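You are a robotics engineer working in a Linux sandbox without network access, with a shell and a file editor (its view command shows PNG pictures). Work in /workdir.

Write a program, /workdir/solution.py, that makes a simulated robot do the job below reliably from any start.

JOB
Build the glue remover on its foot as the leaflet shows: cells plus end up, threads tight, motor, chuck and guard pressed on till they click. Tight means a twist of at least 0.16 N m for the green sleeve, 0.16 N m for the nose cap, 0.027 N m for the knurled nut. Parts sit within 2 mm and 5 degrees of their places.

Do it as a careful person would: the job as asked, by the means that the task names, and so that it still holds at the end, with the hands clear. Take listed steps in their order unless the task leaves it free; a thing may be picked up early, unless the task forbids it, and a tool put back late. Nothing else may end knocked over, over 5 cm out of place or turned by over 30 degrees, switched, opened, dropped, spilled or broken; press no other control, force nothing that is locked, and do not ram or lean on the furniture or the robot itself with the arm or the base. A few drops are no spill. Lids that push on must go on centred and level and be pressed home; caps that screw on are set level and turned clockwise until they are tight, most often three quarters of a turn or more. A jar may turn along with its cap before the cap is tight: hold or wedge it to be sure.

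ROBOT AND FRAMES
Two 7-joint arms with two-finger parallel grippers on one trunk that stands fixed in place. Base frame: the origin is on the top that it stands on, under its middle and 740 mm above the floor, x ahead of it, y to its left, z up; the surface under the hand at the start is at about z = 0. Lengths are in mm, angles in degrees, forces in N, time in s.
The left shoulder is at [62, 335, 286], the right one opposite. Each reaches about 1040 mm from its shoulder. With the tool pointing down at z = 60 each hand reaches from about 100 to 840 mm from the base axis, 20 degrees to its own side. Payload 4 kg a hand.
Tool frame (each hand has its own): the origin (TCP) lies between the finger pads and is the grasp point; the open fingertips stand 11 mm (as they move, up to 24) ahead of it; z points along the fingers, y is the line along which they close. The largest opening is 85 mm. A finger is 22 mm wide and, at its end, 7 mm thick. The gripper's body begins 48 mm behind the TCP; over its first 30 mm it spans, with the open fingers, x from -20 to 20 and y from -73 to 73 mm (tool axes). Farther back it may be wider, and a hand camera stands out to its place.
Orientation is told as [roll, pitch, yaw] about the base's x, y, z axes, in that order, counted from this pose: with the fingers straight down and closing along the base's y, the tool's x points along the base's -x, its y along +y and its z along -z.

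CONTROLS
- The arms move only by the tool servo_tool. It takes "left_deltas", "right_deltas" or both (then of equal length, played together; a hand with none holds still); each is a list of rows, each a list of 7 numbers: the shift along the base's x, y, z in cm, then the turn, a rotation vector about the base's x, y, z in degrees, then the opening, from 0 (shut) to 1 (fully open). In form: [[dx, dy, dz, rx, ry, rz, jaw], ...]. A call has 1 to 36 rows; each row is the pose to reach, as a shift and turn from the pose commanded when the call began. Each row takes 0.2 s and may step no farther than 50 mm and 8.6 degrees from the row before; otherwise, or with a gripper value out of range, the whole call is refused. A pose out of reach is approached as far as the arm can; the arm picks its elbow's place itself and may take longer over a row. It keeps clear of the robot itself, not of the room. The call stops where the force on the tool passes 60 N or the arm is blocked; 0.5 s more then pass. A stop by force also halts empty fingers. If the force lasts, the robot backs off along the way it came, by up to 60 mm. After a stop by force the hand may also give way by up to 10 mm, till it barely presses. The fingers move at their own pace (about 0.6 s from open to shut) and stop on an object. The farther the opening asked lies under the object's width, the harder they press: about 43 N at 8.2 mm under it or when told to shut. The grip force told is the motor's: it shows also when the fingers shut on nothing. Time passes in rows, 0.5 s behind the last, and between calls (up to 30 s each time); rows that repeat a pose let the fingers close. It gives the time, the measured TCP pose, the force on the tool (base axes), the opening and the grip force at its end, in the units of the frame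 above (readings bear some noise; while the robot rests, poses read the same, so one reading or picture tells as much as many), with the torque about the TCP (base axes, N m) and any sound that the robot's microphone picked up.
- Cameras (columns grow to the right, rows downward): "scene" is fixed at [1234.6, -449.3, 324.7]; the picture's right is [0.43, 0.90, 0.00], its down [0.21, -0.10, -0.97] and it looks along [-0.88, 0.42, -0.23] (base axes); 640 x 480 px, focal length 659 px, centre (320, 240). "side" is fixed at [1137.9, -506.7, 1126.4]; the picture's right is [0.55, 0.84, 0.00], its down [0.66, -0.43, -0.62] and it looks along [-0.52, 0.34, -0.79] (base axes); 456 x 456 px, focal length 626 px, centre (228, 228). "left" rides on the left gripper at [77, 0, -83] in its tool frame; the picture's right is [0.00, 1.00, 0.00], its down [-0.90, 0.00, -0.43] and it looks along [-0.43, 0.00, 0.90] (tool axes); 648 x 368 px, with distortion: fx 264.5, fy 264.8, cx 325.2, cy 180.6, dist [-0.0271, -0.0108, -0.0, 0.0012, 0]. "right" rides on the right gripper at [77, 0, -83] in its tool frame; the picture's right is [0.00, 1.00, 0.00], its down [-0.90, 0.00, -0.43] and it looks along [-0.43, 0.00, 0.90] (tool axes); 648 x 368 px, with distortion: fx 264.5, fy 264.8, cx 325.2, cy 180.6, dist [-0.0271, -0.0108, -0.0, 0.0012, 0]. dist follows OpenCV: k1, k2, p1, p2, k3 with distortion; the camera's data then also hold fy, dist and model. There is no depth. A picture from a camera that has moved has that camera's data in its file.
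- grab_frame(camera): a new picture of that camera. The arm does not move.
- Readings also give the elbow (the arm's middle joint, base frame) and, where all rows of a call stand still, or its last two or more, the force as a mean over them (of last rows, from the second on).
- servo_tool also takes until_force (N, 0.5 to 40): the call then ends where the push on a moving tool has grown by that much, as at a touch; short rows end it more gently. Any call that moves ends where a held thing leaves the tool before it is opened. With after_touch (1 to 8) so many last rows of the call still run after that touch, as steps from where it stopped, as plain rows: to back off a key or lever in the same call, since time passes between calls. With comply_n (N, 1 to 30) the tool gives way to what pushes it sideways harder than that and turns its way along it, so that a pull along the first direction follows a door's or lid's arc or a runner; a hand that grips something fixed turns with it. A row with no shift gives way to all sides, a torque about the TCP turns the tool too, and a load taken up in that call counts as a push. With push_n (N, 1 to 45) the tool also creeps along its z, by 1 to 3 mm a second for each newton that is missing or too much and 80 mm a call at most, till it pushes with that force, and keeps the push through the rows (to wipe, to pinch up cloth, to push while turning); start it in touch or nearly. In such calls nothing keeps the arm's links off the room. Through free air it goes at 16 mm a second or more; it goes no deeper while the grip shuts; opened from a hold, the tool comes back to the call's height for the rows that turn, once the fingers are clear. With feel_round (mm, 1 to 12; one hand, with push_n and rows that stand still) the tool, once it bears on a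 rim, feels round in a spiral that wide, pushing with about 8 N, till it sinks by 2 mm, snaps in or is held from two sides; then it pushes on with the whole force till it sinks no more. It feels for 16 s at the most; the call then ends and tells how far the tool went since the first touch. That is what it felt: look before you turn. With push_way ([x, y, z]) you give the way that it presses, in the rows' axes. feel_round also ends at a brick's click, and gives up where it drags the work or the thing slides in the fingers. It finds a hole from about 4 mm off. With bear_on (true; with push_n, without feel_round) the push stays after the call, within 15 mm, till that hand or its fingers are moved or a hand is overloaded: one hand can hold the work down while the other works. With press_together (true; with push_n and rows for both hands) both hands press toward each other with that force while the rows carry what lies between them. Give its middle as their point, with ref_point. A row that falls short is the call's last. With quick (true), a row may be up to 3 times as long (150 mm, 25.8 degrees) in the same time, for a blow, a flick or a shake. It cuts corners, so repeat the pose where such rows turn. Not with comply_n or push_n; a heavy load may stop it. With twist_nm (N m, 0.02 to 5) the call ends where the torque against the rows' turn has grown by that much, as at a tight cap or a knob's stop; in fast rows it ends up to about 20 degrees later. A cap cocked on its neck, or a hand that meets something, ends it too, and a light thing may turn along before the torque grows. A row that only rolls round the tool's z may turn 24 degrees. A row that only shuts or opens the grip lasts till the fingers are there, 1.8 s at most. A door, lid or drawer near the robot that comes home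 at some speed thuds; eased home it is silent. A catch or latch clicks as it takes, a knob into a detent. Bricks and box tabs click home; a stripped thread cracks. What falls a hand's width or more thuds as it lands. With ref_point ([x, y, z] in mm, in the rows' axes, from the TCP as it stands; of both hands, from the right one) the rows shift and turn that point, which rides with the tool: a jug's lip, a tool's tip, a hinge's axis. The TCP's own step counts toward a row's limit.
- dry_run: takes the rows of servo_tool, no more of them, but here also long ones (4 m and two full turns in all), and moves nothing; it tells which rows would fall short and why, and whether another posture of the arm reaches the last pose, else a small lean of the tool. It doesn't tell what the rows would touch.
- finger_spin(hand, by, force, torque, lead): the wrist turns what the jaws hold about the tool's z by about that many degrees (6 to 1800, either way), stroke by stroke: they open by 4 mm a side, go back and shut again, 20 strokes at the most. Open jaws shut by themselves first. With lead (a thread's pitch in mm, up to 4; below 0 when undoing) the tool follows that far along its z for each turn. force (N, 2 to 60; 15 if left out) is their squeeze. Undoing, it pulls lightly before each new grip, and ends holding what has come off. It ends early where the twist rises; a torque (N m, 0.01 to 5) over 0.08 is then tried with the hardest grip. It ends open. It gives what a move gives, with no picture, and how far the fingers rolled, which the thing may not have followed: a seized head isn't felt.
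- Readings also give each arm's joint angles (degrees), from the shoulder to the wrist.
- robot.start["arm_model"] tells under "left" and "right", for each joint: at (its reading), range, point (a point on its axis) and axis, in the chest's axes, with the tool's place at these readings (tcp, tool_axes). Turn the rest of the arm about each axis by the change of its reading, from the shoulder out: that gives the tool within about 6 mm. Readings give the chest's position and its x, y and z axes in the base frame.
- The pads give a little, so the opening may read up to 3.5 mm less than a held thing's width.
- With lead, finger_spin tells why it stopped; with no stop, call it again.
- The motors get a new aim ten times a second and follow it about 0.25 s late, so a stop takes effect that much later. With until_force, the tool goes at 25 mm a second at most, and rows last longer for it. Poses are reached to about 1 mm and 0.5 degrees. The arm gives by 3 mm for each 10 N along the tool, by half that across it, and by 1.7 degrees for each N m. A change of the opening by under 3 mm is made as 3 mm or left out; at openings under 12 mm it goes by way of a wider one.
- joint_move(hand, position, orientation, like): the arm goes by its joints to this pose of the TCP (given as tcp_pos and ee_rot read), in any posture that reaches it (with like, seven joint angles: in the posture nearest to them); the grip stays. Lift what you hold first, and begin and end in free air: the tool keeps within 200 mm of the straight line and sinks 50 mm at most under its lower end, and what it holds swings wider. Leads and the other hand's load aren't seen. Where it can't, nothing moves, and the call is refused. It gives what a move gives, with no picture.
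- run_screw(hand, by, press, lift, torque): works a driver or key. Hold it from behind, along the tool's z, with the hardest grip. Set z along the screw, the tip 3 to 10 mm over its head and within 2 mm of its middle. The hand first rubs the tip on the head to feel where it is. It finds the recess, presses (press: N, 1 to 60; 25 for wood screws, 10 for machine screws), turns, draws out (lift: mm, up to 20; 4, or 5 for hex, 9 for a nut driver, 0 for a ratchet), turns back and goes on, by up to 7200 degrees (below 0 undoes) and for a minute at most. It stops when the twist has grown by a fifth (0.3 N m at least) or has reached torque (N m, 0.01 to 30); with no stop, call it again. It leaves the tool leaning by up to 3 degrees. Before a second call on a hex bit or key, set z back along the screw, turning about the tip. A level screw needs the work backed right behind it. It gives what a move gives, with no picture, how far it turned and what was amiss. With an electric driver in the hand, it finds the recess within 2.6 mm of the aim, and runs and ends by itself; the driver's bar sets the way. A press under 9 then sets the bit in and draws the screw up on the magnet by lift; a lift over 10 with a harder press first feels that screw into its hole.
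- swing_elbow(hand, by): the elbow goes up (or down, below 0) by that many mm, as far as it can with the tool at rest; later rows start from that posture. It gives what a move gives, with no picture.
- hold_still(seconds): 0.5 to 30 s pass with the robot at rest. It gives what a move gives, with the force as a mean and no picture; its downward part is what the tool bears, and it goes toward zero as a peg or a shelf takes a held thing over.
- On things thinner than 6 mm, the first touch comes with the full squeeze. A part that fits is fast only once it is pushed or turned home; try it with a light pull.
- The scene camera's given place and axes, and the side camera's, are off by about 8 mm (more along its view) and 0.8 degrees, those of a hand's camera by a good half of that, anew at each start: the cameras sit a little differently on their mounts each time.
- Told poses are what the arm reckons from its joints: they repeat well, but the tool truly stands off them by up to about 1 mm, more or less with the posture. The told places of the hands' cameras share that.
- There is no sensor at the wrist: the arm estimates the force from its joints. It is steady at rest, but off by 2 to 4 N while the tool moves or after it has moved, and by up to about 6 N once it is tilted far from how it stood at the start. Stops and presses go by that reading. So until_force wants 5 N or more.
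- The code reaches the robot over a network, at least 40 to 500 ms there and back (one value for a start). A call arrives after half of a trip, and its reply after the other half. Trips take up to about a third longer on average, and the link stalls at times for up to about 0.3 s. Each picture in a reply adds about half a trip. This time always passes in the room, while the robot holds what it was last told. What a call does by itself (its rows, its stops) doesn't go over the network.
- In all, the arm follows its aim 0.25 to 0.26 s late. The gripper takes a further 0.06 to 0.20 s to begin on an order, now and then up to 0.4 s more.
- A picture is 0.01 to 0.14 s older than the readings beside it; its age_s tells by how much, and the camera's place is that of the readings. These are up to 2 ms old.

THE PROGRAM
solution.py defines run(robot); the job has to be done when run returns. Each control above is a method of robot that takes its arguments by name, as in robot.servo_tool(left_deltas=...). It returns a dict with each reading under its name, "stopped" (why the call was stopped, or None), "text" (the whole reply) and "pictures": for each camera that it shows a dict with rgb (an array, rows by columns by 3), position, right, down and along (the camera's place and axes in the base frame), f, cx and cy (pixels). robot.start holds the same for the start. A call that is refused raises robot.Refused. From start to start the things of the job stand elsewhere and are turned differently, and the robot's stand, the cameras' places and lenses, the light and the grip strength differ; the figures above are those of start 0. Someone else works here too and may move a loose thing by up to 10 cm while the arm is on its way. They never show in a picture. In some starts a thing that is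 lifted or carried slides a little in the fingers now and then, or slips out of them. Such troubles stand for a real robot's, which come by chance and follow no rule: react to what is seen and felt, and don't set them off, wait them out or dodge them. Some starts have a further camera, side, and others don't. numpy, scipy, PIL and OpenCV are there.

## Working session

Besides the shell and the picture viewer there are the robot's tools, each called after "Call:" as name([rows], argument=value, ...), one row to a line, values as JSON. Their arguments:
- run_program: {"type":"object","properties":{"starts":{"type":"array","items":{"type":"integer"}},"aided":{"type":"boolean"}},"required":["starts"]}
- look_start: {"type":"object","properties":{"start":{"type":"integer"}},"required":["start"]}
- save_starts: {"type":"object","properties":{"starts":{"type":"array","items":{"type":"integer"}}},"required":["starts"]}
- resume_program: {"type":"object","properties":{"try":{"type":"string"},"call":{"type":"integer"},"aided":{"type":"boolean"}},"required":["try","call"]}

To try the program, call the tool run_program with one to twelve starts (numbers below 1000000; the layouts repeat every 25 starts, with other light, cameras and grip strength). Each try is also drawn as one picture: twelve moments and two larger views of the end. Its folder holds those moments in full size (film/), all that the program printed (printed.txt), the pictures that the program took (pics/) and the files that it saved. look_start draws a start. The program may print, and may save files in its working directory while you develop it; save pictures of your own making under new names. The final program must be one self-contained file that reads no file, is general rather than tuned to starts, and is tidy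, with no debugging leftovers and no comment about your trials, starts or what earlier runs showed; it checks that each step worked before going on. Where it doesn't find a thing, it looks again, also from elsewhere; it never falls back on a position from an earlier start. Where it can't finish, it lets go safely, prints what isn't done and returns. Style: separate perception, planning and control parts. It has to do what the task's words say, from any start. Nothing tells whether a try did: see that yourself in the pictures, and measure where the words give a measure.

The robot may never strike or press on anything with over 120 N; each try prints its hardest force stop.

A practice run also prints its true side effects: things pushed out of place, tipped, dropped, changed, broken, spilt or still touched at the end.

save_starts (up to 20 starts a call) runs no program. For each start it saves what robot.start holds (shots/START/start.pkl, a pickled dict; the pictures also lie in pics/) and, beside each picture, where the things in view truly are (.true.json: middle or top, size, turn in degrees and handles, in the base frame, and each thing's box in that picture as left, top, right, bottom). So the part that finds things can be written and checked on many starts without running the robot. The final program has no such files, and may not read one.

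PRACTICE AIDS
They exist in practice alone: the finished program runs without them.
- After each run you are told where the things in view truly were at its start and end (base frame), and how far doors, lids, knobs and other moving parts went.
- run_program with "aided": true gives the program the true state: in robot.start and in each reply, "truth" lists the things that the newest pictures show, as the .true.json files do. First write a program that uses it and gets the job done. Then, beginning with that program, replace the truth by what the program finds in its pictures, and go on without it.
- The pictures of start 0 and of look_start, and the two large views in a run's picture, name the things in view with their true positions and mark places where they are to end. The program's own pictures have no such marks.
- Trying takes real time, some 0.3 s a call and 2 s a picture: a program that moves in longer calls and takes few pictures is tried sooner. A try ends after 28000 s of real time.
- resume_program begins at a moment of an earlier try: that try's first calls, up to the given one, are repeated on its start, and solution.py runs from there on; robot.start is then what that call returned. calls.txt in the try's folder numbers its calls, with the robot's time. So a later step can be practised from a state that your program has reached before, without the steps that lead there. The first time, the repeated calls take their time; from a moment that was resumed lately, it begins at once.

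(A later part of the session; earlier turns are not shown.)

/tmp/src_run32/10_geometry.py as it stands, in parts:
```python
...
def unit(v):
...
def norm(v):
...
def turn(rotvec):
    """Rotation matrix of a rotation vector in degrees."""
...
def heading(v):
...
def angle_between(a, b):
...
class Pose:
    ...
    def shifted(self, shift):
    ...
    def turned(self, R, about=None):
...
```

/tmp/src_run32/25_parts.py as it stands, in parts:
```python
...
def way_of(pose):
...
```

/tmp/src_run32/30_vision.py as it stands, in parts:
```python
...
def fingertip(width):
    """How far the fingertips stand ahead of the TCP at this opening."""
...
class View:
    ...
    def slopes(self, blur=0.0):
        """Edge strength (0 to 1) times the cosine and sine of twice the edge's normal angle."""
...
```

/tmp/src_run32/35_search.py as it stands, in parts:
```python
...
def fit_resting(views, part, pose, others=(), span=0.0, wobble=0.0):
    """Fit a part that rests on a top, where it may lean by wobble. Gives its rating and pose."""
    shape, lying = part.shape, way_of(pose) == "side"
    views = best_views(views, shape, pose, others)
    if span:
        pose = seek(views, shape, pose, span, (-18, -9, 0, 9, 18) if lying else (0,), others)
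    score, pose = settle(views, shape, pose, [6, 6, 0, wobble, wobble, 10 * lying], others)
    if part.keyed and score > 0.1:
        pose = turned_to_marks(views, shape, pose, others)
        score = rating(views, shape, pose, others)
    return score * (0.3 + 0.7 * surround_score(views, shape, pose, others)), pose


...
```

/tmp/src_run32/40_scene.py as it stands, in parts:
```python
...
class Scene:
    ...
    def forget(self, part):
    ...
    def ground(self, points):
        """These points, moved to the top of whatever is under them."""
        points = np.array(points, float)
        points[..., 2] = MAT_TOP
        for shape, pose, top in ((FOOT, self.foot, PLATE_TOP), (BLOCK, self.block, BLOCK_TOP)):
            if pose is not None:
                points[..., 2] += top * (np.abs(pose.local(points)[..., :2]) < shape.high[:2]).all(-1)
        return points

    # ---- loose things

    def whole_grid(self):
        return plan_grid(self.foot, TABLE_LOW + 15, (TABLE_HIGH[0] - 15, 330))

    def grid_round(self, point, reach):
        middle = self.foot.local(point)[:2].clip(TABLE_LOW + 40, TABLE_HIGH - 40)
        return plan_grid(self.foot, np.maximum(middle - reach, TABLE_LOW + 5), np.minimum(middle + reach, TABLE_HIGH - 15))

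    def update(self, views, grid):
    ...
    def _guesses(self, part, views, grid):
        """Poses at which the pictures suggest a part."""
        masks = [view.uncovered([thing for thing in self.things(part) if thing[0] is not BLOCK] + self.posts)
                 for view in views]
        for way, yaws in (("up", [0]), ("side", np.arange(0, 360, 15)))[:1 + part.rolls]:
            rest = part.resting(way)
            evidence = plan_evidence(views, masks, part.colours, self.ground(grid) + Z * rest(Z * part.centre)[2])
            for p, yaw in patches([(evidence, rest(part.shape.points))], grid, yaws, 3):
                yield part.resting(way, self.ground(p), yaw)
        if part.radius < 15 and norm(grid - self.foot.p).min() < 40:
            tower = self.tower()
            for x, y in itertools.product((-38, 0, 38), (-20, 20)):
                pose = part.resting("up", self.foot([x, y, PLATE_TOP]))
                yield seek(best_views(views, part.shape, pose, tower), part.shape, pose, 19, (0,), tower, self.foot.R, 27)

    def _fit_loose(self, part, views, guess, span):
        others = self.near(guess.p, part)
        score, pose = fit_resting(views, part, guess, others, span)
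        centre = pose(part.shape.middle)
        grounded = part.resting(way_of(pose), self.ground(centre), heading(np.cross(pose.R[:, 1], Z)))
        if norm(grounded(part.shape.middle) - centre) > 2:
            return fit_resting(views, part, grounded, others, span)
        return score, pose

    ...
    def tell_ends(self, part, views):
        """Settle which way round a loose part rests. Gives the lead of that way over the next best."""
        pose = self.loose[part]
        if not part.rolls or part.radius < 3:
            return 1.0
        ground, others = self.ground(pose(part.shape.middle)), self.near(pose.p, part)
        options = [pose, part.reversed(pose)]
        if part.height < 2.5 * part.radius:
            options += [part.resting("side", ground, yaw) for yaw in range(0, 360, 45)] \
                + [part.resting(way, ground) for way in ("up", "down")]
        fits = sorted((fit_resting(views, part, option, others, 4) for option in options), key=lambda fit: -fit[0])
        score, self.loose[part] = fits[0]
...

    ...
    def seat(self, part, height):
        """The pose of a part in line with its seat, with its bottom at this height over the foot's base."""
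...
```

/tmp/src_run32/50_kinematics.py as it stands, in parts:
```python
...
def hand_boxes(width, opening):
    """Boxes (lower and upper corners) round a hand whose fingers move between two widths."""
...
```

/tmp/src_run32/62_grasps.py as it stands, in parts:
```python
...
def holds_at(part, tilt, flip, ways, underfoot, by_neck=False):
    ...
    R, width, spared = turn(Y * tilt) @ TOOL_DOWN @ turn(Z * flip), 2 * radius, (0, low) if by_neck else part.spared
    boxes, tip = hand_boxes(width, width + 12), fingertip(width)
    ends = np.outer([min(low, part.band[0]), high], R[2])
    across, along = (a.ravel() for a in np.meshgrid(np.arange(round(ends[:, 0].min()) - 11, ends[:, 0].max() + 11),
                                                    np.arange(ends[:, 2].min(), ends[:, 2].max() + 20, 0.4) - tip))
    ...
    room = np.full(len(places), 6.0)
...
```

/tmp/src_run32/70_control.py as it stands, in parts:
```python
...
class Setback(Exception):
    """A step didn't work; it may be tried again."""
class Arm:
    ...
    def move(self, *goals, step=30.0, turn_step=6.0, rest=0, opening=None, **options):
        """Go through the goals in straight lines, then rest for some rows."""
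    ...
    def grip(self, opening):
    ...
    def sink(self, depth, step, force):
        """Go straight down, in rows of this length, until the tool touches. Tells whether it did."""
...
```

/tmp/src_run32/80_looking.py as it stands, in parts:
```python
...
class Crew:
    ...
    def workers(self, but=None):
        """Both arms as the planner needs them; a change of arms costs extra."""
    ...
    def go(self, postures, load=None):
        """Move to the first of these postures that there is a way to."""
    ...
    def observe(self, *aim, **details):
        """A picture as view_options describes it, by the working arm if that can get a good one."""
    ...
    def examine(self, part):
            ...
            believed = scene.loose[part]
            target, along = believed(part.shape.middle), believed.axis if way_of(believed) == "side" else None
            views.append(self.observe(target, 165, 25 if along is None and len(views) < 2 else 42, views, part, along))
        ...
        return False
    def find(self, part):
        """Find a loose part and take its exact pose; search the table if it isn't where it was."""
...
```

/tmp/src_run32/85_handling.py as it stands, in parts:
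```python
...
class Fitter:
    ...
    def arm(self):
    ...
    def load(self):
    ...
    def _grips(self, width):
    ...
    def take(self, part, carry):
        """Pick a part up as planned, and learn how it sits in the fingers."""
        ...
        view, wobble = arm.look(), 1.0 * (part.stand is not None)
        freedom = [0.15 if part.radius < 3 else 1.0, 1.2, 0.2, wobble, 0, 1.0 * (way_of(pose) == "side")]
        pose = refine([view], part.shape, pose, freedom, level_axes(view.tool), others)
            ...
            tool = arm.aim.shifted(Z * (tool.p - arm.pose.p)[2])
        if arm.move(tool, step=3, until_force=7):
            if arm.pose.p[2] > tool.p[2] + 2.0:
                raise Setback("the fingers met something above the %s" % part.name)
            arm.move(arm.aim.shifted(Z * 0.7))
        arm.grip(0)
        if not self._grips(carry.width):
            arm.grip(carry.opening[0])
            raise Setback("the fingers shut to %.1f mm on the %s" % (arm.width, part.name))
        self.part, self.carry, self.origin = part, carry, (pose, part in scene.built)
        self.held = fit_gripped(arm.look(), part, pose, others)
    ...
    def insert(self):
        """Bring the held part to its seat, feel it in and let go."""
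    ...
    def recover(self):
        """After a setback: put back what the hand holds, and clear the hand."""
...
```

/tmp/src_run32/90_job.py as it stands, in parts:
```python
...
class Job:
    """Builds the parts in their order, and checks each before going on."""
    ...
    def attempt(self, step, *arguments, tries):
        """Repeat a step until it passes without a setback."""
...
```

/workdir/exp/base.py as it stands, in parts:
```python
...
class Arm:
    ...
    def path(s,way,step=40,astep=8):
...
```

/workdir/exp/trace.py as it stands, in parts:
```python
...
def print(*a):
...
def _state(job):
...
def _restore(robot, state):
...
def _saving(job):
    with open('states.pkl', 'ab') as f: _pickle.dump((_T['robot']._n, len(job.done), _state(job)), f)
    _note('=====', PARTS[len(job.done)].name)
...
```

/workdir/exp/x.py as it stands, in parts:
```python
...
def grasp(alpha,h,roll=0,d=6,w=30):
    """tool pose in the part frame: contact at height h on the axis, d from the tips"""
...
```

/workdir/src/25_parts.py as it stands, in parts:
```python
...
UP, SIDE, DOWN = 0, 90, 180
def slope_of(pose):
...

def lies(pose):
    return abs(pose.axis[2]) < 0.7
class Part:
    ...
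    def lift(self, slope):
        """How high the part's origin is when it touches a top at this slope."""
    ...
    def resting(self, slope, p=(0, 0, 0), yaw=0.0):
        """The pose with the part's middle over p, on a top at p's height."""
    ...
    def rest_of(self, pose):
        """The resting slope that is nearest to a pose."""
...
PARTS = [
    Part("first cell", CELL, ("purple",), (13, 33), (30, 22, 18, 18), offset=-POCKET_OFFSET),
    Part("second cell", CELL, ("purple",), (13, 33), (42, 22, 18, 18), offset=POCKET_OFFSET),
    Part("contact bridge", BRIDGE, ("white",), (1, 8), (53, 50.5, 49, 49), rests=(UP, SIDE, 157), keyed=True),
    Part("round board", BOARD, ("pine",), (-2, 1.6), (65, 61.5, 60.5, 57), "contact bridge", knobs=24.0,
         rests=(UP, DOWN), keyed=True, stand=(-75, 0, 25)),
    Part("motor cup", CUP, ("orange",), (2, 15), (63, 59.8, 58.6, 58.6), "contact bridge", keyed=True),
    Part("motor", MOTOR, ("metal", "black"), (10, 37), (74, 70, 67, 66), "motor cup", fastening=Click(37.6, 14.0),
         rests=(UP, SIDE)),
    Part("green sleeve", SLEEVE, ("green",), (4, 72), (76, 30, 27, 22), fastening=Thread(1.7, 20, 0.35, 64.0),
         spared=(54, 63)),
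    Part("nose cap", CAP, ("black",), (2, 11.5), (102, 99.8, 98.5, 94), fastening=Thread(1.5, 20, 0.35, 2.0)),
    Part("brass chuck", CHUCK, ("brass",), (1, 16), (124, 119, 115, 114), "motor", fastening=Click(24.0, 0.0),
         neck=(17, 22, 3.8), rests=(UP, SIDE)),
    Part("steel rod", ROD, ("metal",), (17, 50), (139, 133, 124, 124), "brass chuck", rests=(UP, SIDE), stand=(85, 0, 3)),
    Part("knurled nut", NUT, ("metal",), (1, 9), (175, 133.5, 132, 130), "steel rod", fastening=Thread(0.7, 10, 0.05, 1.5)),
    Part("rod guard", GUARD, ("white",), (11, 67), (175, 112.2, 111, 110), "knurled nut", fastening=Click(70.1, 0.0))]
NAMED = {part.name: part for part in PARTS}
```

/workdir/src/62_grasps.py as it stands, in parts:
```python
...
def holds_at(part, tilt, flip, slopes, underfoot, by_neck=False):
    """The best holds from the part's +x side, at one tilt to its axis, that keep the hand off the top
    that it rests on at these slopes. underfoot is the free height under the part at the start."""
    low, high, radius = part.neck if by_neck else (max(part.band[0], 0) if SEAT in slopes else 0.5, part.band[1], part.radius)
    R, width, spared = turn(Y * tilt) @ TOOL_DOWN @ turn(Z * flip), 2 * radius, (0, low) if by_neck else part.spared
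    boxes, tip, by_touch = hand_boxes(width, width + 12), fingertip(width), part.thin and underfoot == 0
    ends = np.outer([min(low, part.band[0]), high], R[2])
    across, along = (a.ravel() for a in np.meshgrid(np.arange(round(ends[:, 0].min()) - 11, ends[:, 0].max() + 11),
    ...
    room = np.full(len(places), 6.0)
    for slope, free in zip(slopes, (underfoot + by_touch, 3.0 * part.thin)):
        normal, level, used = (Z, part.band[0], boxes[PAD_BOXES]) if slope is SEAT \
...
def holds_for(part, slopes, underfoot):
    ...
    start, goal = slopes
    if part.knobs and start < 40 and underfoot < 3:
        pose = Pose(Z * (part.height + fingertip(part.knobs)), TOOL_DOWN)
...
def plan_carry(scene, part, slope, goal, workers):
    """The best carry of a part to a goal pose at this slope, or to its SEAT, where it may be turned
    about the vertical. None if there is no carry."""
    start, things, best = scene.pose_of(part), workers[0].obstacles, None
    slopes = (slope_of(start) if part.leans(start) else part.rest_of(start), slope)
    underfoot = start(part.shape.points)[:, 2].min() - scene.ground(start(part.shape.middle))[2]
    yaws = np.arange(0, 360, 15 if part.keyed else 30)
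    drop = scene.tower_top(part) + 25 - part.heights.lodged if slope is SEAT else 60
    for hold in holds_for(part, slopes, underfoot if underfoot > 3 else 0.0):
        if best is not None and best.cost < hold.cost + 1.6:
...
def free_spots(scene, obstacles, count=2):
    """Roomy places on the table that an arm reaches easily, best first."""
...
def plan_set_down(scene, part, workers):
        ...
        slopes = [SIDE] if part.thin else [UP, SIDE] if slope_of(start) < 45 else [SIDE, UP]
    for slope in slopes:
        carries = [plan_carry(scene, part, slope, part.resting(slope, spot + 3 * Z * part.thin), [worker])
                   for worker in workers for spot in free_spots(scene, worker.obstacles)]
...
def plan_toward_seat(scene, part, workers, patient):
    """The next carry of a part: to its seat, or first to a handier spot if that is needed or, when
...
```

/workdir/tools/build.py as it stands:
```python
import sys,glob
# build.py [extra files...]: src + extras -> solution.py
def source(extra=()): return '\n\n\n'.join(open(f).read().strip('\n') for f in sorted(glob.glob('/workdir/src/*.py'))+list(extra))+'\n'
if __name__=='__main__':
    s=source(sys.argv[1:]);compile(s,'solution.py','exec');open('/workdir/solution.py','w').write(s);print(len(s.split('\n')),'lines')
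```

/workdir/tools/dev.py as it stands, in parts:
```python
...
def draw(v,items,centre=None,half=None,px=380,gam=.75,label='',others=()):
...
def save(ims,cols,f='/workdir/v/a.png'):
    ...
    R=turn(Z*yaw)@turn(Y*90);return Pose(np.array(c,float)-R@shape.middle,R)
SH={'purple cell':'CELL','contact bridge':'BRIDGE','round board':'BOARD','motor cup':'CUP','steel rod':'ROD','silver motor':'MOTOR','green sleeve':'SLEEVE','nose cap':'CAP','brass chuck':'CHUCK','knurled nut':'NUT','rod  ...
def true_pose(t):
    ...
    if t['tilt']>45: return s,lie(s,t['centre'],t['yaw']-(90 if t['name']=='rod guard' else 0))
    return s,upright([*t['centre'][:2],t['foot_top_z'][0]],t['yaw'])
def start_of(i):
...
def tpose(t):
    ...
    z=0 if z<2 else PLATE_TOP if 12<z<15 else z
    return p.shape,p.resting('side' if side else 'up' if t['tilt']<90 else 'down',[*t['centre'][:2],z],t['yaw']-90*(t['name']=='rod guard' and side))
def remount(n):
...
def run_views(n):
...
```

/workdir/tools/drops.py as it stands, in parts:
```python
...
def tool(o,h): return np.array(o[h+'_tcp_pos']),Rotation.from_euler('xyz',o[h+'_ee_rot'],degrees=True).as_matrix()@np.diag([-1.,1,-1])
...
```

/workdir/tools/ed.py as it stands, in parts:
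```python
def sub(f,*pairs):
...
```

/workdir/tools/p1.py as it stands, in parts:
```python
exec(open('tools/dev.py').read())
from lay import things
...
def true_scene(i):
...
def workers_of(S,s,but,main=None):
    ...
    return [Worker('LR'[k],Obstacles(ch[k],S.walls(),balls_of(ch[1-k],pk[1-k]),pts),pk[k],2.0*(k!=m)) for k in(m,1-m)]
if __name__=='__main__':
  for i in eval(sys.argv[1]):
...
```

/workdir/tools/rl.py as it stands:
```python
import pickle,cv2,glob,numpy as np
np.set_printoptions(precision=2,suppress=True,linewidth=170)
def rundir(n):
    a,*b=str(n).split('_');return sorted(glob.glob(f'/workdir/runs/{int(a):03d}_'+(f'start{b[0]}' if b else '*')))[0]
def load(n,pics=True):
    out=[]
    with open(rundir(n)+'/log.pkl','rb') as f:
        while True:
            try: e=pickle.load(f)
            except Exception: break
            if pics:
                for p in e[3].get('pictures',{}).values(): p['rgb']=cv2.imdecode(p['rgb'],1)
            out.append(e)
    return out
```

```bash
cd /workdir; export OMP_NUM_THREADS=1; python3 - <<'E'
import sys;sys.path.insert(0,'tools')
from ed import sub
sub('src/62_grasps.py','''    boxes, tip, by_touch = hand_boxes(width, width + 12), fingertip(width), part.thin and underfoot == 0
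''','''    boxes, tip = hand_boxes(width, width + 12), fingertip(width)
    by_touch = underfoot + part.lift(slopes[0]) + part.lift(180 - slopes[0]) < 5
''')
sub('src/35_search.py','way_of(pose) == "side"','lies(pose)')
sub('src/40_scene.py','''(("up", [0]), ("side", np.arange(0, 360, 15)))[:1 + part.rolls]''','''((UP, [0]), (SIDE, np.arange(0, 360, 15)))[:1 + (not part.flat)]''','part.resting("up", self.foot','part.resting(UP, self.foot',
'part.resting(way_of(pose),','part.resting(part.rest_of(pose),','not part.rolls or','part.flat or','part.resting("side", ground','part.resting(SIDE, ground','("up", "down")','(UP, DOWN)')
sub('src/80_looking.py','way_of(believed) == "side"','lies(believed)')
sub('src/85_handling.py','(way_of(pose) == "side")','lies(pose)')
sub('tools/dev.py',"'side' if side else 'up' if t['tilt']<90 else 'down'","SIDE if side else UP if t['tilt']<90 else DOWN")
E
cat > /tmp/p2.py <<'E'
exec(open('tools/p1.py').read().split("if __name__")[0])
rng=np.random.default_rng(1)
for i in eval(sys.argv[1]):
  for name,slope in eval(sys.argv[2]):
    S=true_scene(i);s=start_of(i);t0=time.time();p=next(q for q in PARTS if name in q.name)
    for q in PARTS[:PARTS.index(p)]: S.forget(q);S.built[q]=S.seat(q,q.heights.seat)
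    c=S.loose[p](p.shape.middle)*[1,1,0]+Z*.3
    if p.stand: c=S.block([p.stand[0],-70,0])
    S.loose[p]=p.resting(slope,c,rng.uniform(0,360));out='%2d %s@%d '%(i,name,slope)
    for k in range(5):
        c,fin=plan_toward_seat(S,p,workers_of(S,s,p),k==0)
        out+=('%s%.0f%s%s%s:%.1f'%(c.side,angle_between(-c.grasp.axis,Z),'f'*int(c.grasp.R[2,0]<-.01),'e'*int(abs(c.width-2*p.radius)>.1),'T'*int(c.by_touch),c.cost) if c else '---')
        if fin or not c: break
        g=slope_of(c.goal);out+=' >%.0f '%g
        S.loose[p]=p.resting(UP if g<(85 if p.thin else 70) else p.rest_of(c.goal),c.goal(p.shape.middle)*[1,1,0]+Z*.3,heading(c.goal.axis))
    print(out,round(time.time()-t0),flush=True)
E
python3 /tmp/p2.py '[0,3]' '[("bridge",157),("board",0),("board",180),("cup",180),("cap",180),("steel",90),("nut",180),("first",180),("first",90),("sleeve",180),("guard",180)]'
```

```text
 0 bridge@157 R124:4.1 >68 R0:1.2 10
 0 board@0 R0eT:1.4 0
 0 board@180 R124fT:3.9 >80 R0eT:1.7 2
 0 cup@180 R124f:4.4 >80 R56:3.5 >0 R0:1.5 11
 0 cap@180 R124f:3.1 >80 R35f:3.8 >0 R0:1.4 6
 0 steel@90 R90T:3.3 0
 0 nut@180 --- 0
 0 first@180 R124f:3.2 >90 R66:3.8 10
 0 first@90 R90f:1.5 >90 R66:4.0 6
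 0 sleeve@180 R124:2.5 >90 R56:2.7 9
 0 guard@180 R124:2.9 >90 R78:2.9 11
 3 bridge@157 L124:3.5 >68 L0:1.5 3
 3 board@0 L0eT:1.8 0
 3 board@180 L124fT:4.1 >80 L0eT:1.9 2
 3 cup@180 L124f:3.8 >80 L56:3.6 >0 L0:1.8 10
 3 cap@180 L124f:3.3 >80 L56:4.0 >0 L0:1.6 7
 3 steel@90 L90T:3.4 0
 3 nut@180 --- 0
 3 first@180 L145:3.2 >90 L78:4.5 9
 3 first@90 L66:4.0 1
 3 sleeve@180 L124f:2.6 >90 L56:2.6 8
 3 guard@180 L124:2.8 >90 L56:2.4 9
```

```bash
cd /workdir; export OMP_NUM_THREADS=1; python3 - <<'E'
import sys;sys.path.insert(0,'tools')
from ed import sub
sub('src/62_grasps.py','''that it rests on at these slopes. underfoot is the free height under the part at the start."""''','''that it rests on at these slopes. underfoot is the free height under the part at either end."""''',
'by_touch = underfoot + part','by_touch = underfoot[0] + part',
'(underfoot + by_touch, 3.0 * part.thin)','(underfoot[0] + by_touch, underfoot[1])',
'start < 40 and underfoot < 3','start < 40 and underfoot[0] < 3',
'''    underfoot = start(part.shape.points)[:, 2].min() - scene.ground(start(part.shape.middle))[2]
''','''    underfoot = [scene.underfoot(part, pose) for pose in (start, goal)]
''','underfoot if underfoot > 3 else 0.0','underfoot',
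'''    for slope in slopes:
        carries = [plan_carry(scene, part, slope, part.resting(slope, spot + 3 * Z * part.thin), [worker])''','''    for slope, fall in itertools.product(slopes, (0, 4)):
        carries = [plan_carry(scene, part, slope, part.resting(slope, spot + Z * fall), [worker])''')
sub('src/40_scene.py','''    # ---- loose things
''','''    def underfoot(self, part, pose):
        """The free height under a part, if it doesn't rest on the top below it."""
        gap = pose.p[2] - part.lift(slope_of(pose)) - self.ground(pose(part.shape.middle))[2]
        return gap if gap > 3 else 0.0

    # ---- loose things
''')
sub('src/85_handling.py','''        if arm.move(tool, step=3, until_force=7):
''','''        if carry.by_touch:
            arm.move(tool.shifted(Z * 4), step=3, until_force=7)
            if not arm.sink(8, 0.8, 5) or arm.pose.p[2] > tool.p[2] + 3.5:
                raise Setback("the fingertips didn't come to rest beside the %s" % part.name)
            pose = pose.shifted(Z * (arm.pose.p[2] - fingertip(arm.width) + fingertip(carry.width) - tool.p[2]))
        elif arm.move(tool, step=3, until_force=7):
''','''        arm.grip(0)
        if not self._grips(carry.width):
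            arm.grip(carry.opening[0])
            raise Setback("the fingers shut to %.1f mm on the %s" % (arm.width, part.name))
''','''        width = arm.grip(0)
        if not self._grips(carry.width):
            arm.grip(carry.opening[0])
            raise Setback("the fingers shut to %.1f mm on the %s" % (width, part.name))
''')
E
python3 /tmp/p2.py '[0]' '[("board",180),("steel",90),("nut",180)]'
cat > exp/f2.py <<'E'
# data: every part is dropped in an odd attitude at an odd place, then pictured
def tru(job,name,near):
    o=job.robot.grab_frame(camera=job.crew.arm.side)
    T=[t for t in o['truth'] if name in t['name']]
    return min(T,key=lambda t:norm((np.array(t['centre'])-near)[:2])) if T else None
TN=dict(zip(PARTS,['purple cell','purple cell','contact bridge','round board','motor cup','silver motor','green sleeve','nose cap','brass chuck','steel rod','knurled nut','rod guard']))
def experiment(job):
    c,s,f=job.crew,job.scene,job.fitter
    job.attempt(c.use,c.main.side,tries=3);job.attempt(c.survey,tries=2)
    rng=np.random.default_rng(int(abs(s.foot.p[0]*1000))%9973);tags=[]
    for part in [PARTS[k] for k in(3,2,4,7,9,10,0,8,1,5,11)]:
      try:
        c.find(part);kind=rng.choice(['free','free','plate','block']) if part.radius>3 else rng.choice(['free','block'])
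        W=c.workers(part)
        if kind=='free': p=free_spots(s,W[0].obstacles)[0]
        elif kind=='plate': p=s.foot([rng.choice([-55,55]),rng.uniform(-30,30),0] if rng.random()<.5 else [rng.uniform(-45,45),rng.choice([-38,38]),0])
        else: p=s.block([rng.uniform(-90,60),rng.uniform(-30,30),0])
        carry=None
        for slope in ([SIDE,UP] if part.flat and rng.random()<.7 else [slope_of(s.loose[part]).__round__(-1)]):
            carry=carry or plan_carry(s,part,slope,part.resting(slope,p*[1,1,0]+Z*55),W)
        if carry is None: print('no carry',part.name);continue
        f.take(part,carry);a=c.arm;c.go([carry.over],f.load);T=carry.goal@carry.grasp;a.move(T,step=10)
        ax=np.cross(Z,carry.goal.axis);ax=unit(ax) if norm(ax)>.1 else T.R[:,1]
        a.move(a.aim.turned(turn(ax*rng.uniform(0,18)),carry.goal(part.shape.middle)));a.grip(85);f.part=None;a.move(a.aim.shifted(Z*40),rest=3)
        at=a.pose.p*[1,1,0];n0=job.robot._n;c.observe(at,300,0);t=tru(job,TN[part],at)
        if t is None: print(part.name,kind,'lost');continue
        s.loose[part]=part.resting(SIDE if 45<t['tilt']<135 else UP,[*t['centre'][:2],max(0,t['foot_top_z'][0])],t['yaw']);V=[]
        for k in range(4): V.append(c.observe(np.array(t['centre']),165,25 if k<2 else 42,V,part))
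        print(part.name[-6:],kind,t['tilt'],t['foot_top_z']);tags.append((part.name,n0,job.robot._n,t,_state(job)));_pickle.dump(tags,open('tags.pkl','wb'))
      except (Setback,job.robot.Refused) as e: print(part.name,e);f.recover()
def _work(job):
    with open('states.pkl','ab') as g: _pickle.dump((0,0,_state(job)),g)
    try: experiment(job)
    finally:
        with open('states.pkl','ab') as g: _pickle.dump((1,0,_state(job)),g)
Job.work=_work
E
EXP=exp/f2.py; python3 tools/build.py exp/log.py exp/trace.py $EXP; python3 tools/names.py
```

```text
 0 board@180 R124fT:3.9 >80 R0eT:1.7 2
 0 steel@90 R90T:4.0 0
 0 nut@180 R145:4.7 >90 R90:4.1 2
2467 lines
```

Call:
run_program(starts=[15,16,18,19,21,23], aided=true)

```text
start 15: the program ran to its end; ended at 899 s after 427 calls; force stops 0; side effects: none; picture: runs/034_start15/film.png
truly, at the start (base frame, mm): purple cell middle [559.0, -28.0, 18.0], turned -101.0 degrees; purple cell middle [837.0, -28.0, 18.0], turned -89.0 degrees; contact bridge middle [788.0, -7.0, 8.0], turned 176.0 degrees; round board middle [490.0, 75.0, 27.0], turned -180.0 degrees; motor cup middle [573.0, 155.0, 8.0], turned 23.0 degrees; steel rod middle [330.0, 74.0, 28.0], turned -180.0 degrees; silver motor middle [621.0, -34.0, 14.0], turned -38.0 degrees; green sleeve middle [942.0, 145.0, 23.0], turned 164.0 degrees; nose cap middle [398.0, -12.0, 10.0], turned -35.0 degrees; brass chuck middle [459.0, -50.0, 6.0], turned -4.0 degrees; knurled nut middle [573.0, 81.0, 7.0], turned -1.0 degrees; rod guard middle [555.0, 258.0, 10.0], turned -68.0 degrees; parts block middle [415.0, 75.0, 13.0], turned -180.0 degrees; leaflet middle [580.0, -211.0, 133.0], turned 180.0 degrees
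truly, at the end (base frame, mm): purple cell middle [685.0, 54.0, 9.0], turned -91.0 degrees; purple cell middle [392.0, 8.0, 9.0], turned -17.0 degrees; contact bridge middle [533.0, -39.0, 8.0], turned 67.0 degrees; round board middle [210.0, -115.0, 2.0], turned 135.0 degrees; motor cup middle [400.0, 251.0, 8.0], turned 30.0 degrees; steel rod middle [283.0, -57.0, 1.0], turned 90.0 degrees; silver motor middle [465.0, 118.0, 16.0], turned -14.0 degrees; green sleeve middle [942.0, 145.0, 23.0], turned 164.0 degrees; nose cap middle [721.0, 210.0, 10.0], turned -6.0 degrees; brass chuck middle [338.0, -38.0, 6.0], turned -77.0 degrees; knurled nut middle [351.0, 78.0, 23.0], turned 138.0 degrees; rod guard middle [538.0, 334.0, 10.0], turned -33.0 degrees
[60]  board free 0 [0.0, 4.0]
[99] bridge block 156 [-8.0, 23.0]
[134] or cup free 0 [0.0, 15.0]
[169] se cap free 0 [0.0, 19.0]
[201] el rod free 90 [-1.0, 3.0]
[239] ed nut block 90 [16.0, 30.0]
[276] t cell plate 90 [0.0, 19.0]
[312]  chuck free 90 [-2.0, 13.0]
[350] d cell block 90 [-2.0, 21.0]
[389] motor block 85 [-6.0, 38.0]
[424]  guard free 90 [0.0, 20.0]
[427] Not built: first cell, second cell, contact bridge, round board, motor cup, motor, green sleeve, nose cap, brass chuck, steel rod, knurled nut, rod guard
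clock 899 calls 427 cpu 89

start 16: the program ran to its end; ended at 875 s after 391 calls; force stops 0; side effects: none; picture: runs/034_start16/film.png
truly, at the start (base frame, mm): purple cell middle [495.0, -125.0, 18.0], turned -62.0 degrees; purple cell middle [394.0, 130.0, 18.0], turned 180.0 degrees; contact bridge middle [185.0, -167.0, 8.0], turned 98.0 degrees; round board middle [606.0, -152.0, 27.0], turned 20.0 degrees; motor cup middle [291.0, -136.0, 8.0], turned 169.0 degrees; steel rod middle [756.0, -98.0, 28.0], turned 20.0 degrees; silver motor middle [361.0, -75.0, 14.0], turned 22.0 degrees; green sleeve middle [330.0, 28.0, 23.0], turned -167.0 degrees; nose cap middle [724.0, 69.0, 10.0], turned 30.0 degrees; brass chuck middle [817.0, -12.0, 6.0], turned -94.0 degrees; knurled nut middle [590.0, 80.0, 6.0], turned 166.0 degrees; rod guard middle [600.0, -5.0, 10.0], turned -23.0 degrees; leaflet middle [503.0, 295.0, 133.0], turned -4.0 degrees; parts block middle [676.0, -127.0, 13.0], turned 20.0 degrees
truly, at the end (base frame, mm): 
[59]  board block 0 [16.0, 20.0]
[92] bridge free 0 [0.0, 16.0]
[128] or cup free 0 [0.0, 15.0]
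[162] se cap block 152 [-10.0, 39.0]
[195] el rod block 90 [15.0, 19.0]
[225] ed nut free 90 [-2.0, 16.0]
[258] t cell free 90 [-4.0, 22.0]
[294]  chuck plate 90 [-2.0, 13.0]
[327] d cell plate 90 [0.0, 19.0]
[364] motor free 90 [-1.0, 29.0]
[389] rod guard free lost
[391] Not built: first cell, second cell, contact bridge, round board, motor cup, motor, green sleeve, nose cap, brass chuck, steel rod, knurled nut, rod guard
clock 875 calls 391 cpu 84

start 18: the program ran to its end; ended at 708 s after 343 calls; force stops 0; side effects: gs motor on the floor; picture: runs/034_start18/film.png
truly, at the start (base frame, mm): purple cell middle [404.0, 207.0, 18.0], turned 30.0 degrees; purple cell middle [191.0, 342.0, 18.0], turned -94.0 degrees; contact bridge middle [457.0, 340.0, 8.0], turned -178.0 degrees; round board middle [262.0, 38.0, 27.0], turned -92.0 degrees; motor cup middle [284.0, 530.0, 8.0], turned -43.0 degrees; steel rod middle [259.0, -122.0, 28.0], turned -92.0 degrees; silver motor middle [427.0, -27.0, 14.0], turned 85.0 degrees; green sleeve middle [438.0, 103.0, 23.0], turned -114.0 degrees; nose cap middle [183.0, 168.0, 10.0], turned 142.0 degrees; brass chuck middle [215.0, -184.0, 6.0], turned -70.0 degrees; knurled nut middle [201.0, 50.0, 6.0], turned 140.0 degrees; rod guard middle [434.0, -110.0, 10.0], turned 142.0 degrees; leaflet middle [619.0, 252.0, 133.0], turned -92.0 degrees; parts block middle [260.0, -37.0, 13.0], turned -92.0 degrees
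truly, at the end (base frame, mm): 
[60]  board free 180 [0.0, 4.0]
[100] bridge free 0 [0.0, 16.0]
[137] or cup free 0 [0.0, 15.0]
[163] nose cap free lost
[185] steel rod free lost
[207] knurled nut free lost
[231] first cell free lost
[268] brass chuck block lost
[292] second cell block lost
[317] motor free lost
[340] rod guard plate lost
[343] Not built: first cell, second cell, contact bridge, round board, motor cup, motor, green sleeve, nose cap, brass chuck, steel rod, knurled nut, rod guard
clock 708 calls 343 cpu 89

start 19: the program ran to its end; ended at 868 s after 382 calls; force stops 0; side effects: none; picture: runs/034_start19/film.png
truly, at the start (base frame, mm): purple cell middle [436.0, -122.0, 18.0], turned -60.0 degrees; purple cell middle [278.0, -17.0, 18.0], turned -2.0 degrees; contact bridge middle [287.0, 205.0, 8.0], turned -151.0 degrees; round board middle [511.0, -235.0, 27.0], turned 31.0 degrees; motor cup middle [363.0, -134.0, 8.0], turned 30.0 degrees; steel rod middle [647.0, -151.0, 28.0], turned 31.0 degrees; silver motor middle [459.0, 34.0, 14.0], turned 78.0 degrees; green sleeve middle [146.0, -54.0, 23.0], turned 54.0 degrees; nose cap middle [414.0, -43.0, 10.0], turned 71.0 degrees; brass chuck middle [473.0, -100.0, 6.0], turned -42.0 degrees; knurled nut middle [711.0, -164.0, 6.0], turned 19.0 degrees; rod guard middle [547.0, 56.0, 10.0], turned -38.0 degrees; leaflet middle [599.0, 283.0, 133.0], turned 10.0 degrees; parts block middle [575.0, -196.0, 13.0], turned 31.0 degrees
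truly, at the end (base frame, mm): purple cell middle [589.0, 45.0, 9.0], turned -4.0 degrees; purple cell middle [574.0, 16.0, 9.0], turned 100.0 degrees; contact bridge middle [305.0, 125.0, 8.0], turned -149.0 degrees; round board middle [210.0, 95.0, 2.0], turned 93.0 degrees; motor cup middle [506.0, 65.0, 8.0], turned -31.0 degrees; silver motor middle [817.0, -18.0, 14.0], turned -159.0 degrees; green sleeve middle [146.0, -54.0, 23.0], turned 54.0 degrees; nose cap middle [326.0, 57.0, 10.0], turned 76.0 degrees; brass chuck middle [379.0, 16.0, 6.0], turned 128.0 degrees; knurled nut middle [421.0, 51.0, 7.0], turned 82.0 degrees; rod guard middle [299.0, -103.0, 10.0], turned -4.0 degrees
[60]  board free 0 [0.0, 4.0]
[71] contact bridge the contact bridge is no longer where it was
[107] or cup plate 180 [0.0, 15.0]
[133] nose cap free lost
[165] el rod free 90 [-1.0, 3.0]
[199] ed nut plate 90 [0.0, 14.0]
[234] t cell plate 90 [-4.0, 22.0]
[269]  chuck plate 90 [-2.0, 13.0]
[304] d cell plate 90 [-4.0, 22.0]
[341] motor plate 90 [-6.0, 33.0]
[379]  guard free 90 [-4.0, 24.0]
[382] Not built: first cell, second cell, contact bridge, round board, motor cup, motor, green sleeve, nose cap, brass chuck, steel rod, knurled nut, rod guard
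clock 868 calls 382 cpu 94

start 21: the program ran to its end; ended at 904 s after 433 calls; force stops 0; side effects: none; picture: runs/034_start21/film.png
truly, at the start (base frame, mm): purple cell middle [267.0, -34.0, 18.0], turned -112.0 degrees; purple cell middle [97.0, 103.0, 18.0], turned 122.0 degrees; contact bridge middle [369.0, -187.0, 8.0], turned -147.0 degrees; round board middle [501.0, -110.0, 27.0], turned 5.0 degrees; motor cup middle [197.0, -151.0, 8.0], turned 177.0 degrees; steel rod middle [660.0, -96.0, 28.0], turned 5.0 degrees; silver motor middle [324.0, 0.0, 14.0], turned 92.0 degrees; green sleeve middle [235.0, 102.0, 23.0], turned 43.0 degrees; nose cap middle [597.0, -16.0, 10.0], turned -5.0 degrees; brass chuck middle [665.0, -3.0, 6.0], turned -26.0 degrees; knurled nut middle [477.0, 30.0, 6.0], turned -12.0 degrees; rod guard middle [708.0, -202.0, 10.0], turned -139.0 degrees; parts block middle [576.0, -104.0, 13.0], turned 5.0 degrees; leaflet middle [418.0, 321.0, 133.0], turned -2.0 degrees
truly, at the end (base frame, mm): purple cell middle [537.0, -209.0, 9.0], turned -59.0 degrees; purple cell middle [556.0, -123.0, 25.0], turned 28.0 degrees; contact bridge middle [464.0, 11.0, 15.0], turned -154.0 degrees; round board middle [445.0, -113.0, 2.0], turned -11.0 degrees; motor cup middle [541.0, -327.0, 8.0], turned 141.0 degrees; silver motor middle [485.0, -68.0, 16.0], turned -110.0 degrees; green sleeve middle [235.0, 102.0, 23.0], turned 43.0 degrees; nose cap middle [353.0, -182.0, 10.0], turned -22.0 degrees; brass chuck middle [606.0, -92.0, 22.0], turned 69.0 degrees; knurled nut middle [391.0, 116.0, 6.0], turned -10.0 degrees; rod guard middle [499.0, -242.0, 10.0], turned 29.0 degrees
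[67]  board plate 180 [0.0, 4.0]
[106] bridge block 37 [-2.0, 38.0]
[146] or cup free 0 [0.0, 15.0]
[183] se cap free 180 [0.0, 19.0]
[218] el rod block 90 [15.0, 19.0]
[253] ed nut free 0 [0.0, 12.0]
[288] t cell free 90 [-2.0, 20.0]
[324]  chuck block 90 [14.0, 29.0]
[360] d cell block 90 [12.0, 38.0]
[395] motor plate 113 [-12.0, 44.0]
[430]  guard free 90 [-3.0, 23.0]
[433] Not built: first cell, second cell, contact bridge, round board, motor cup, motor, green sleeve, nose cap, brass chuck, steel rod, knurled nut, rod guard
clock 904 calls 433 cpu 96

start 23: the program ran to its end; ended at 589 s after 273 calls; force stops 0; side effects: gs cup on the floor; picture: runs/034_start23/film.png
truly, at the start (base frame, mm): purple cell middle [343.0, -39.0, 18.0], turned -89.0 degrees; purple cell middle [285.0, -97.0, 18.0], turned 155.0 degrees; contact bridge middle [434.0, -237.0, 8.0], turned -172.0 degrees; round board middle [610.0, -129.0, 27.0], turned 9.0 degrees; motor cup middle [415.0, -82.0, 8.0], turned 168.0 degrees; steel rod middle [767.0, -103.0, 28.0], turned 9.0 degrees; silver motor middle [521.0, -184.0, 14.0], turned -99.0 degrees; green sleeve middle [242.0, 102.0, 23.0], turned -35.0 degrees; nose cap middle [604.0, 79.0, 10.0], turned 52.0 degrees; brass chuck middle [754.0, -4.0, 6.0], turned 172.0 degrees; knurled nut middle [567.0, 8.0, 6.0], turned 135.0 degrees; rod guard middle [659.0, -29.0, 10.0], turned -56.0 degrees; leaflet middle [407.0, 275.0, 133.0], turned -3.0 degrees; parts block middle [684.0, -117.0, 13.0], turned 9.0 degrees
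truly, at the end (base frame, mm): 
[46] round board free lost
[67] contact bridge block lost
[90] motor cup block lost
[114] nose cap free lost
[137] steel rod block lost
[158] knurled nut block lost
[180] first cell free lost
[203] brass chuck free lost
[225] second cell block lost
[248] motor free lost
[270] rod guard plate lost
[273] Not built: first cell, second cell, contact bridge, round board, motor cup, motor, green sleeve, nose cap, brass chuck, steel rod, knurled nut, rod guard
clock 589 calls 273 cpu 81
```

```bash
cd /workdir; export OMP_NUM_THREADS=1; python3 - <<'E'
exec(open('tools/dev.py').read())
for n in('34_23','34_18'):
    V=run_views(n);print(n,[(c,len(V[c].truth or [])) for c in sorted(V)][-30:])
E
python3 tools/pics.py 34_23 3 0.6 45 66 89 113 136 157
```

```text
34_23 [(160, 0), (163, 0), (167, 0), (170, 0), (179, 0), (180, 0), (182, 0), (185, 0), (190, 0), (193, 0), (202, 0), (203, 0), (205, 0), (208, 0), (212, 0), (215, 0), (224, 0), (225, 0), (227, 0), (230, 0), (235, 0), (238, 0), (247, 0), (248, 0), (250, 0), (253, 0), (257, 0), (260, 0), (269, 0), (270, 0)]
34_18 [(234, 0), (237, 0), (241, 0), (243, 0), (245, 0), (247, 0), (249, 0), (251, 0), (255, 0), (258, 0), (267, 0), (268, 0), (270, 0), (273, 0), (279, 0), (282, 0), (291, 0), (292, 0), (294, 0), (297, 0), (302, 0), (305, 0), (316, 0), (317, 0), (319, 0), (322, 0), (327, 0), (330, 0), (339, 0), (340, 0)]
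```

View /workdir/v/a.png

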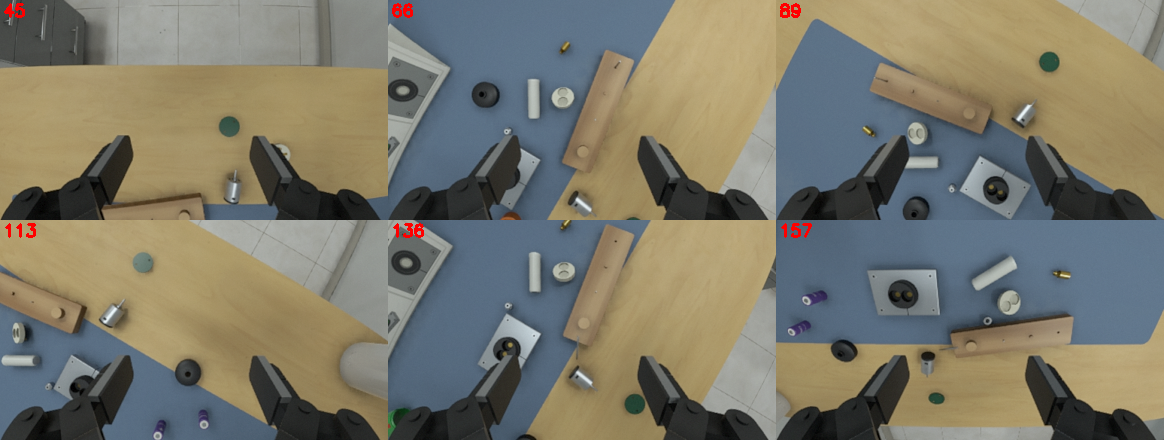

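```bash
cd /workdir; export OMP_NUM_THREADS=1
cat > tools/odd.py <<'E'
exec(open('/workdir/tools/dev.py').read())
import pickle
def odd(runs=('34_15','34_16','34_18','34_19','34_21')):
    for n in runs:
        V=run_views(n)
        for name,a,b,t,st in pickle.load(open(rundir(n)+'/tags.pkl','rb')):
            W=[V[c] for c in sorted(V) if a<c<=b];S=_restore(None,st).scene;part=NAMED[name];S.forget(part)
            t=min([e for e in W[-1].truth or [t] if e['name']==t['name']] or [t],key=lambda e:norm(np.array(e['centre'])-t['centre']))
            yield n,part,S,W[0],W[-4:],t
E
python3 - <<'E'
exec(open('tools/odd.py').read())
ims=[]
for n,part,S,far,W,t in odd():
    if t['tilt'] not in(0,90) or (part.name=='first cell' and n in('34_15','34_16')):
        print(n,part.name,t['centre'],t['tilt'])
        ims+=[draw(v,[],np.array(t['centre']),38,190,label=n+' %d'%t['tilt']) for v in (W[0],W[2],W[3])]
save(ims,6)
E
```

```text
34_15 contact bridge [533.0, -39.0, 8.0] 156
34_15 first cell [685.0, 54.0, 9.0] 90
34_15 motor [465.0, 118.0, 16.0] 85
34_16 nose cap [592.0, 6.0, 14.0] 152
34_16 first cell [396.0, -202.0, 9.0] 90
34_18 round board [470.0, -333.0, 2.0] 180
34_19 motor cup [505.0, 64.0, 8.0] 180
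34_21 round board [445.0, -113.0, 2.0] 180
34_21 contact bridge [457.0, 7.0, 18.0] 37
34_21 nose cap [353.0, -182.0, 10.0] 180
34_21 motor [485.0, -68.0, 16.0] 113
```

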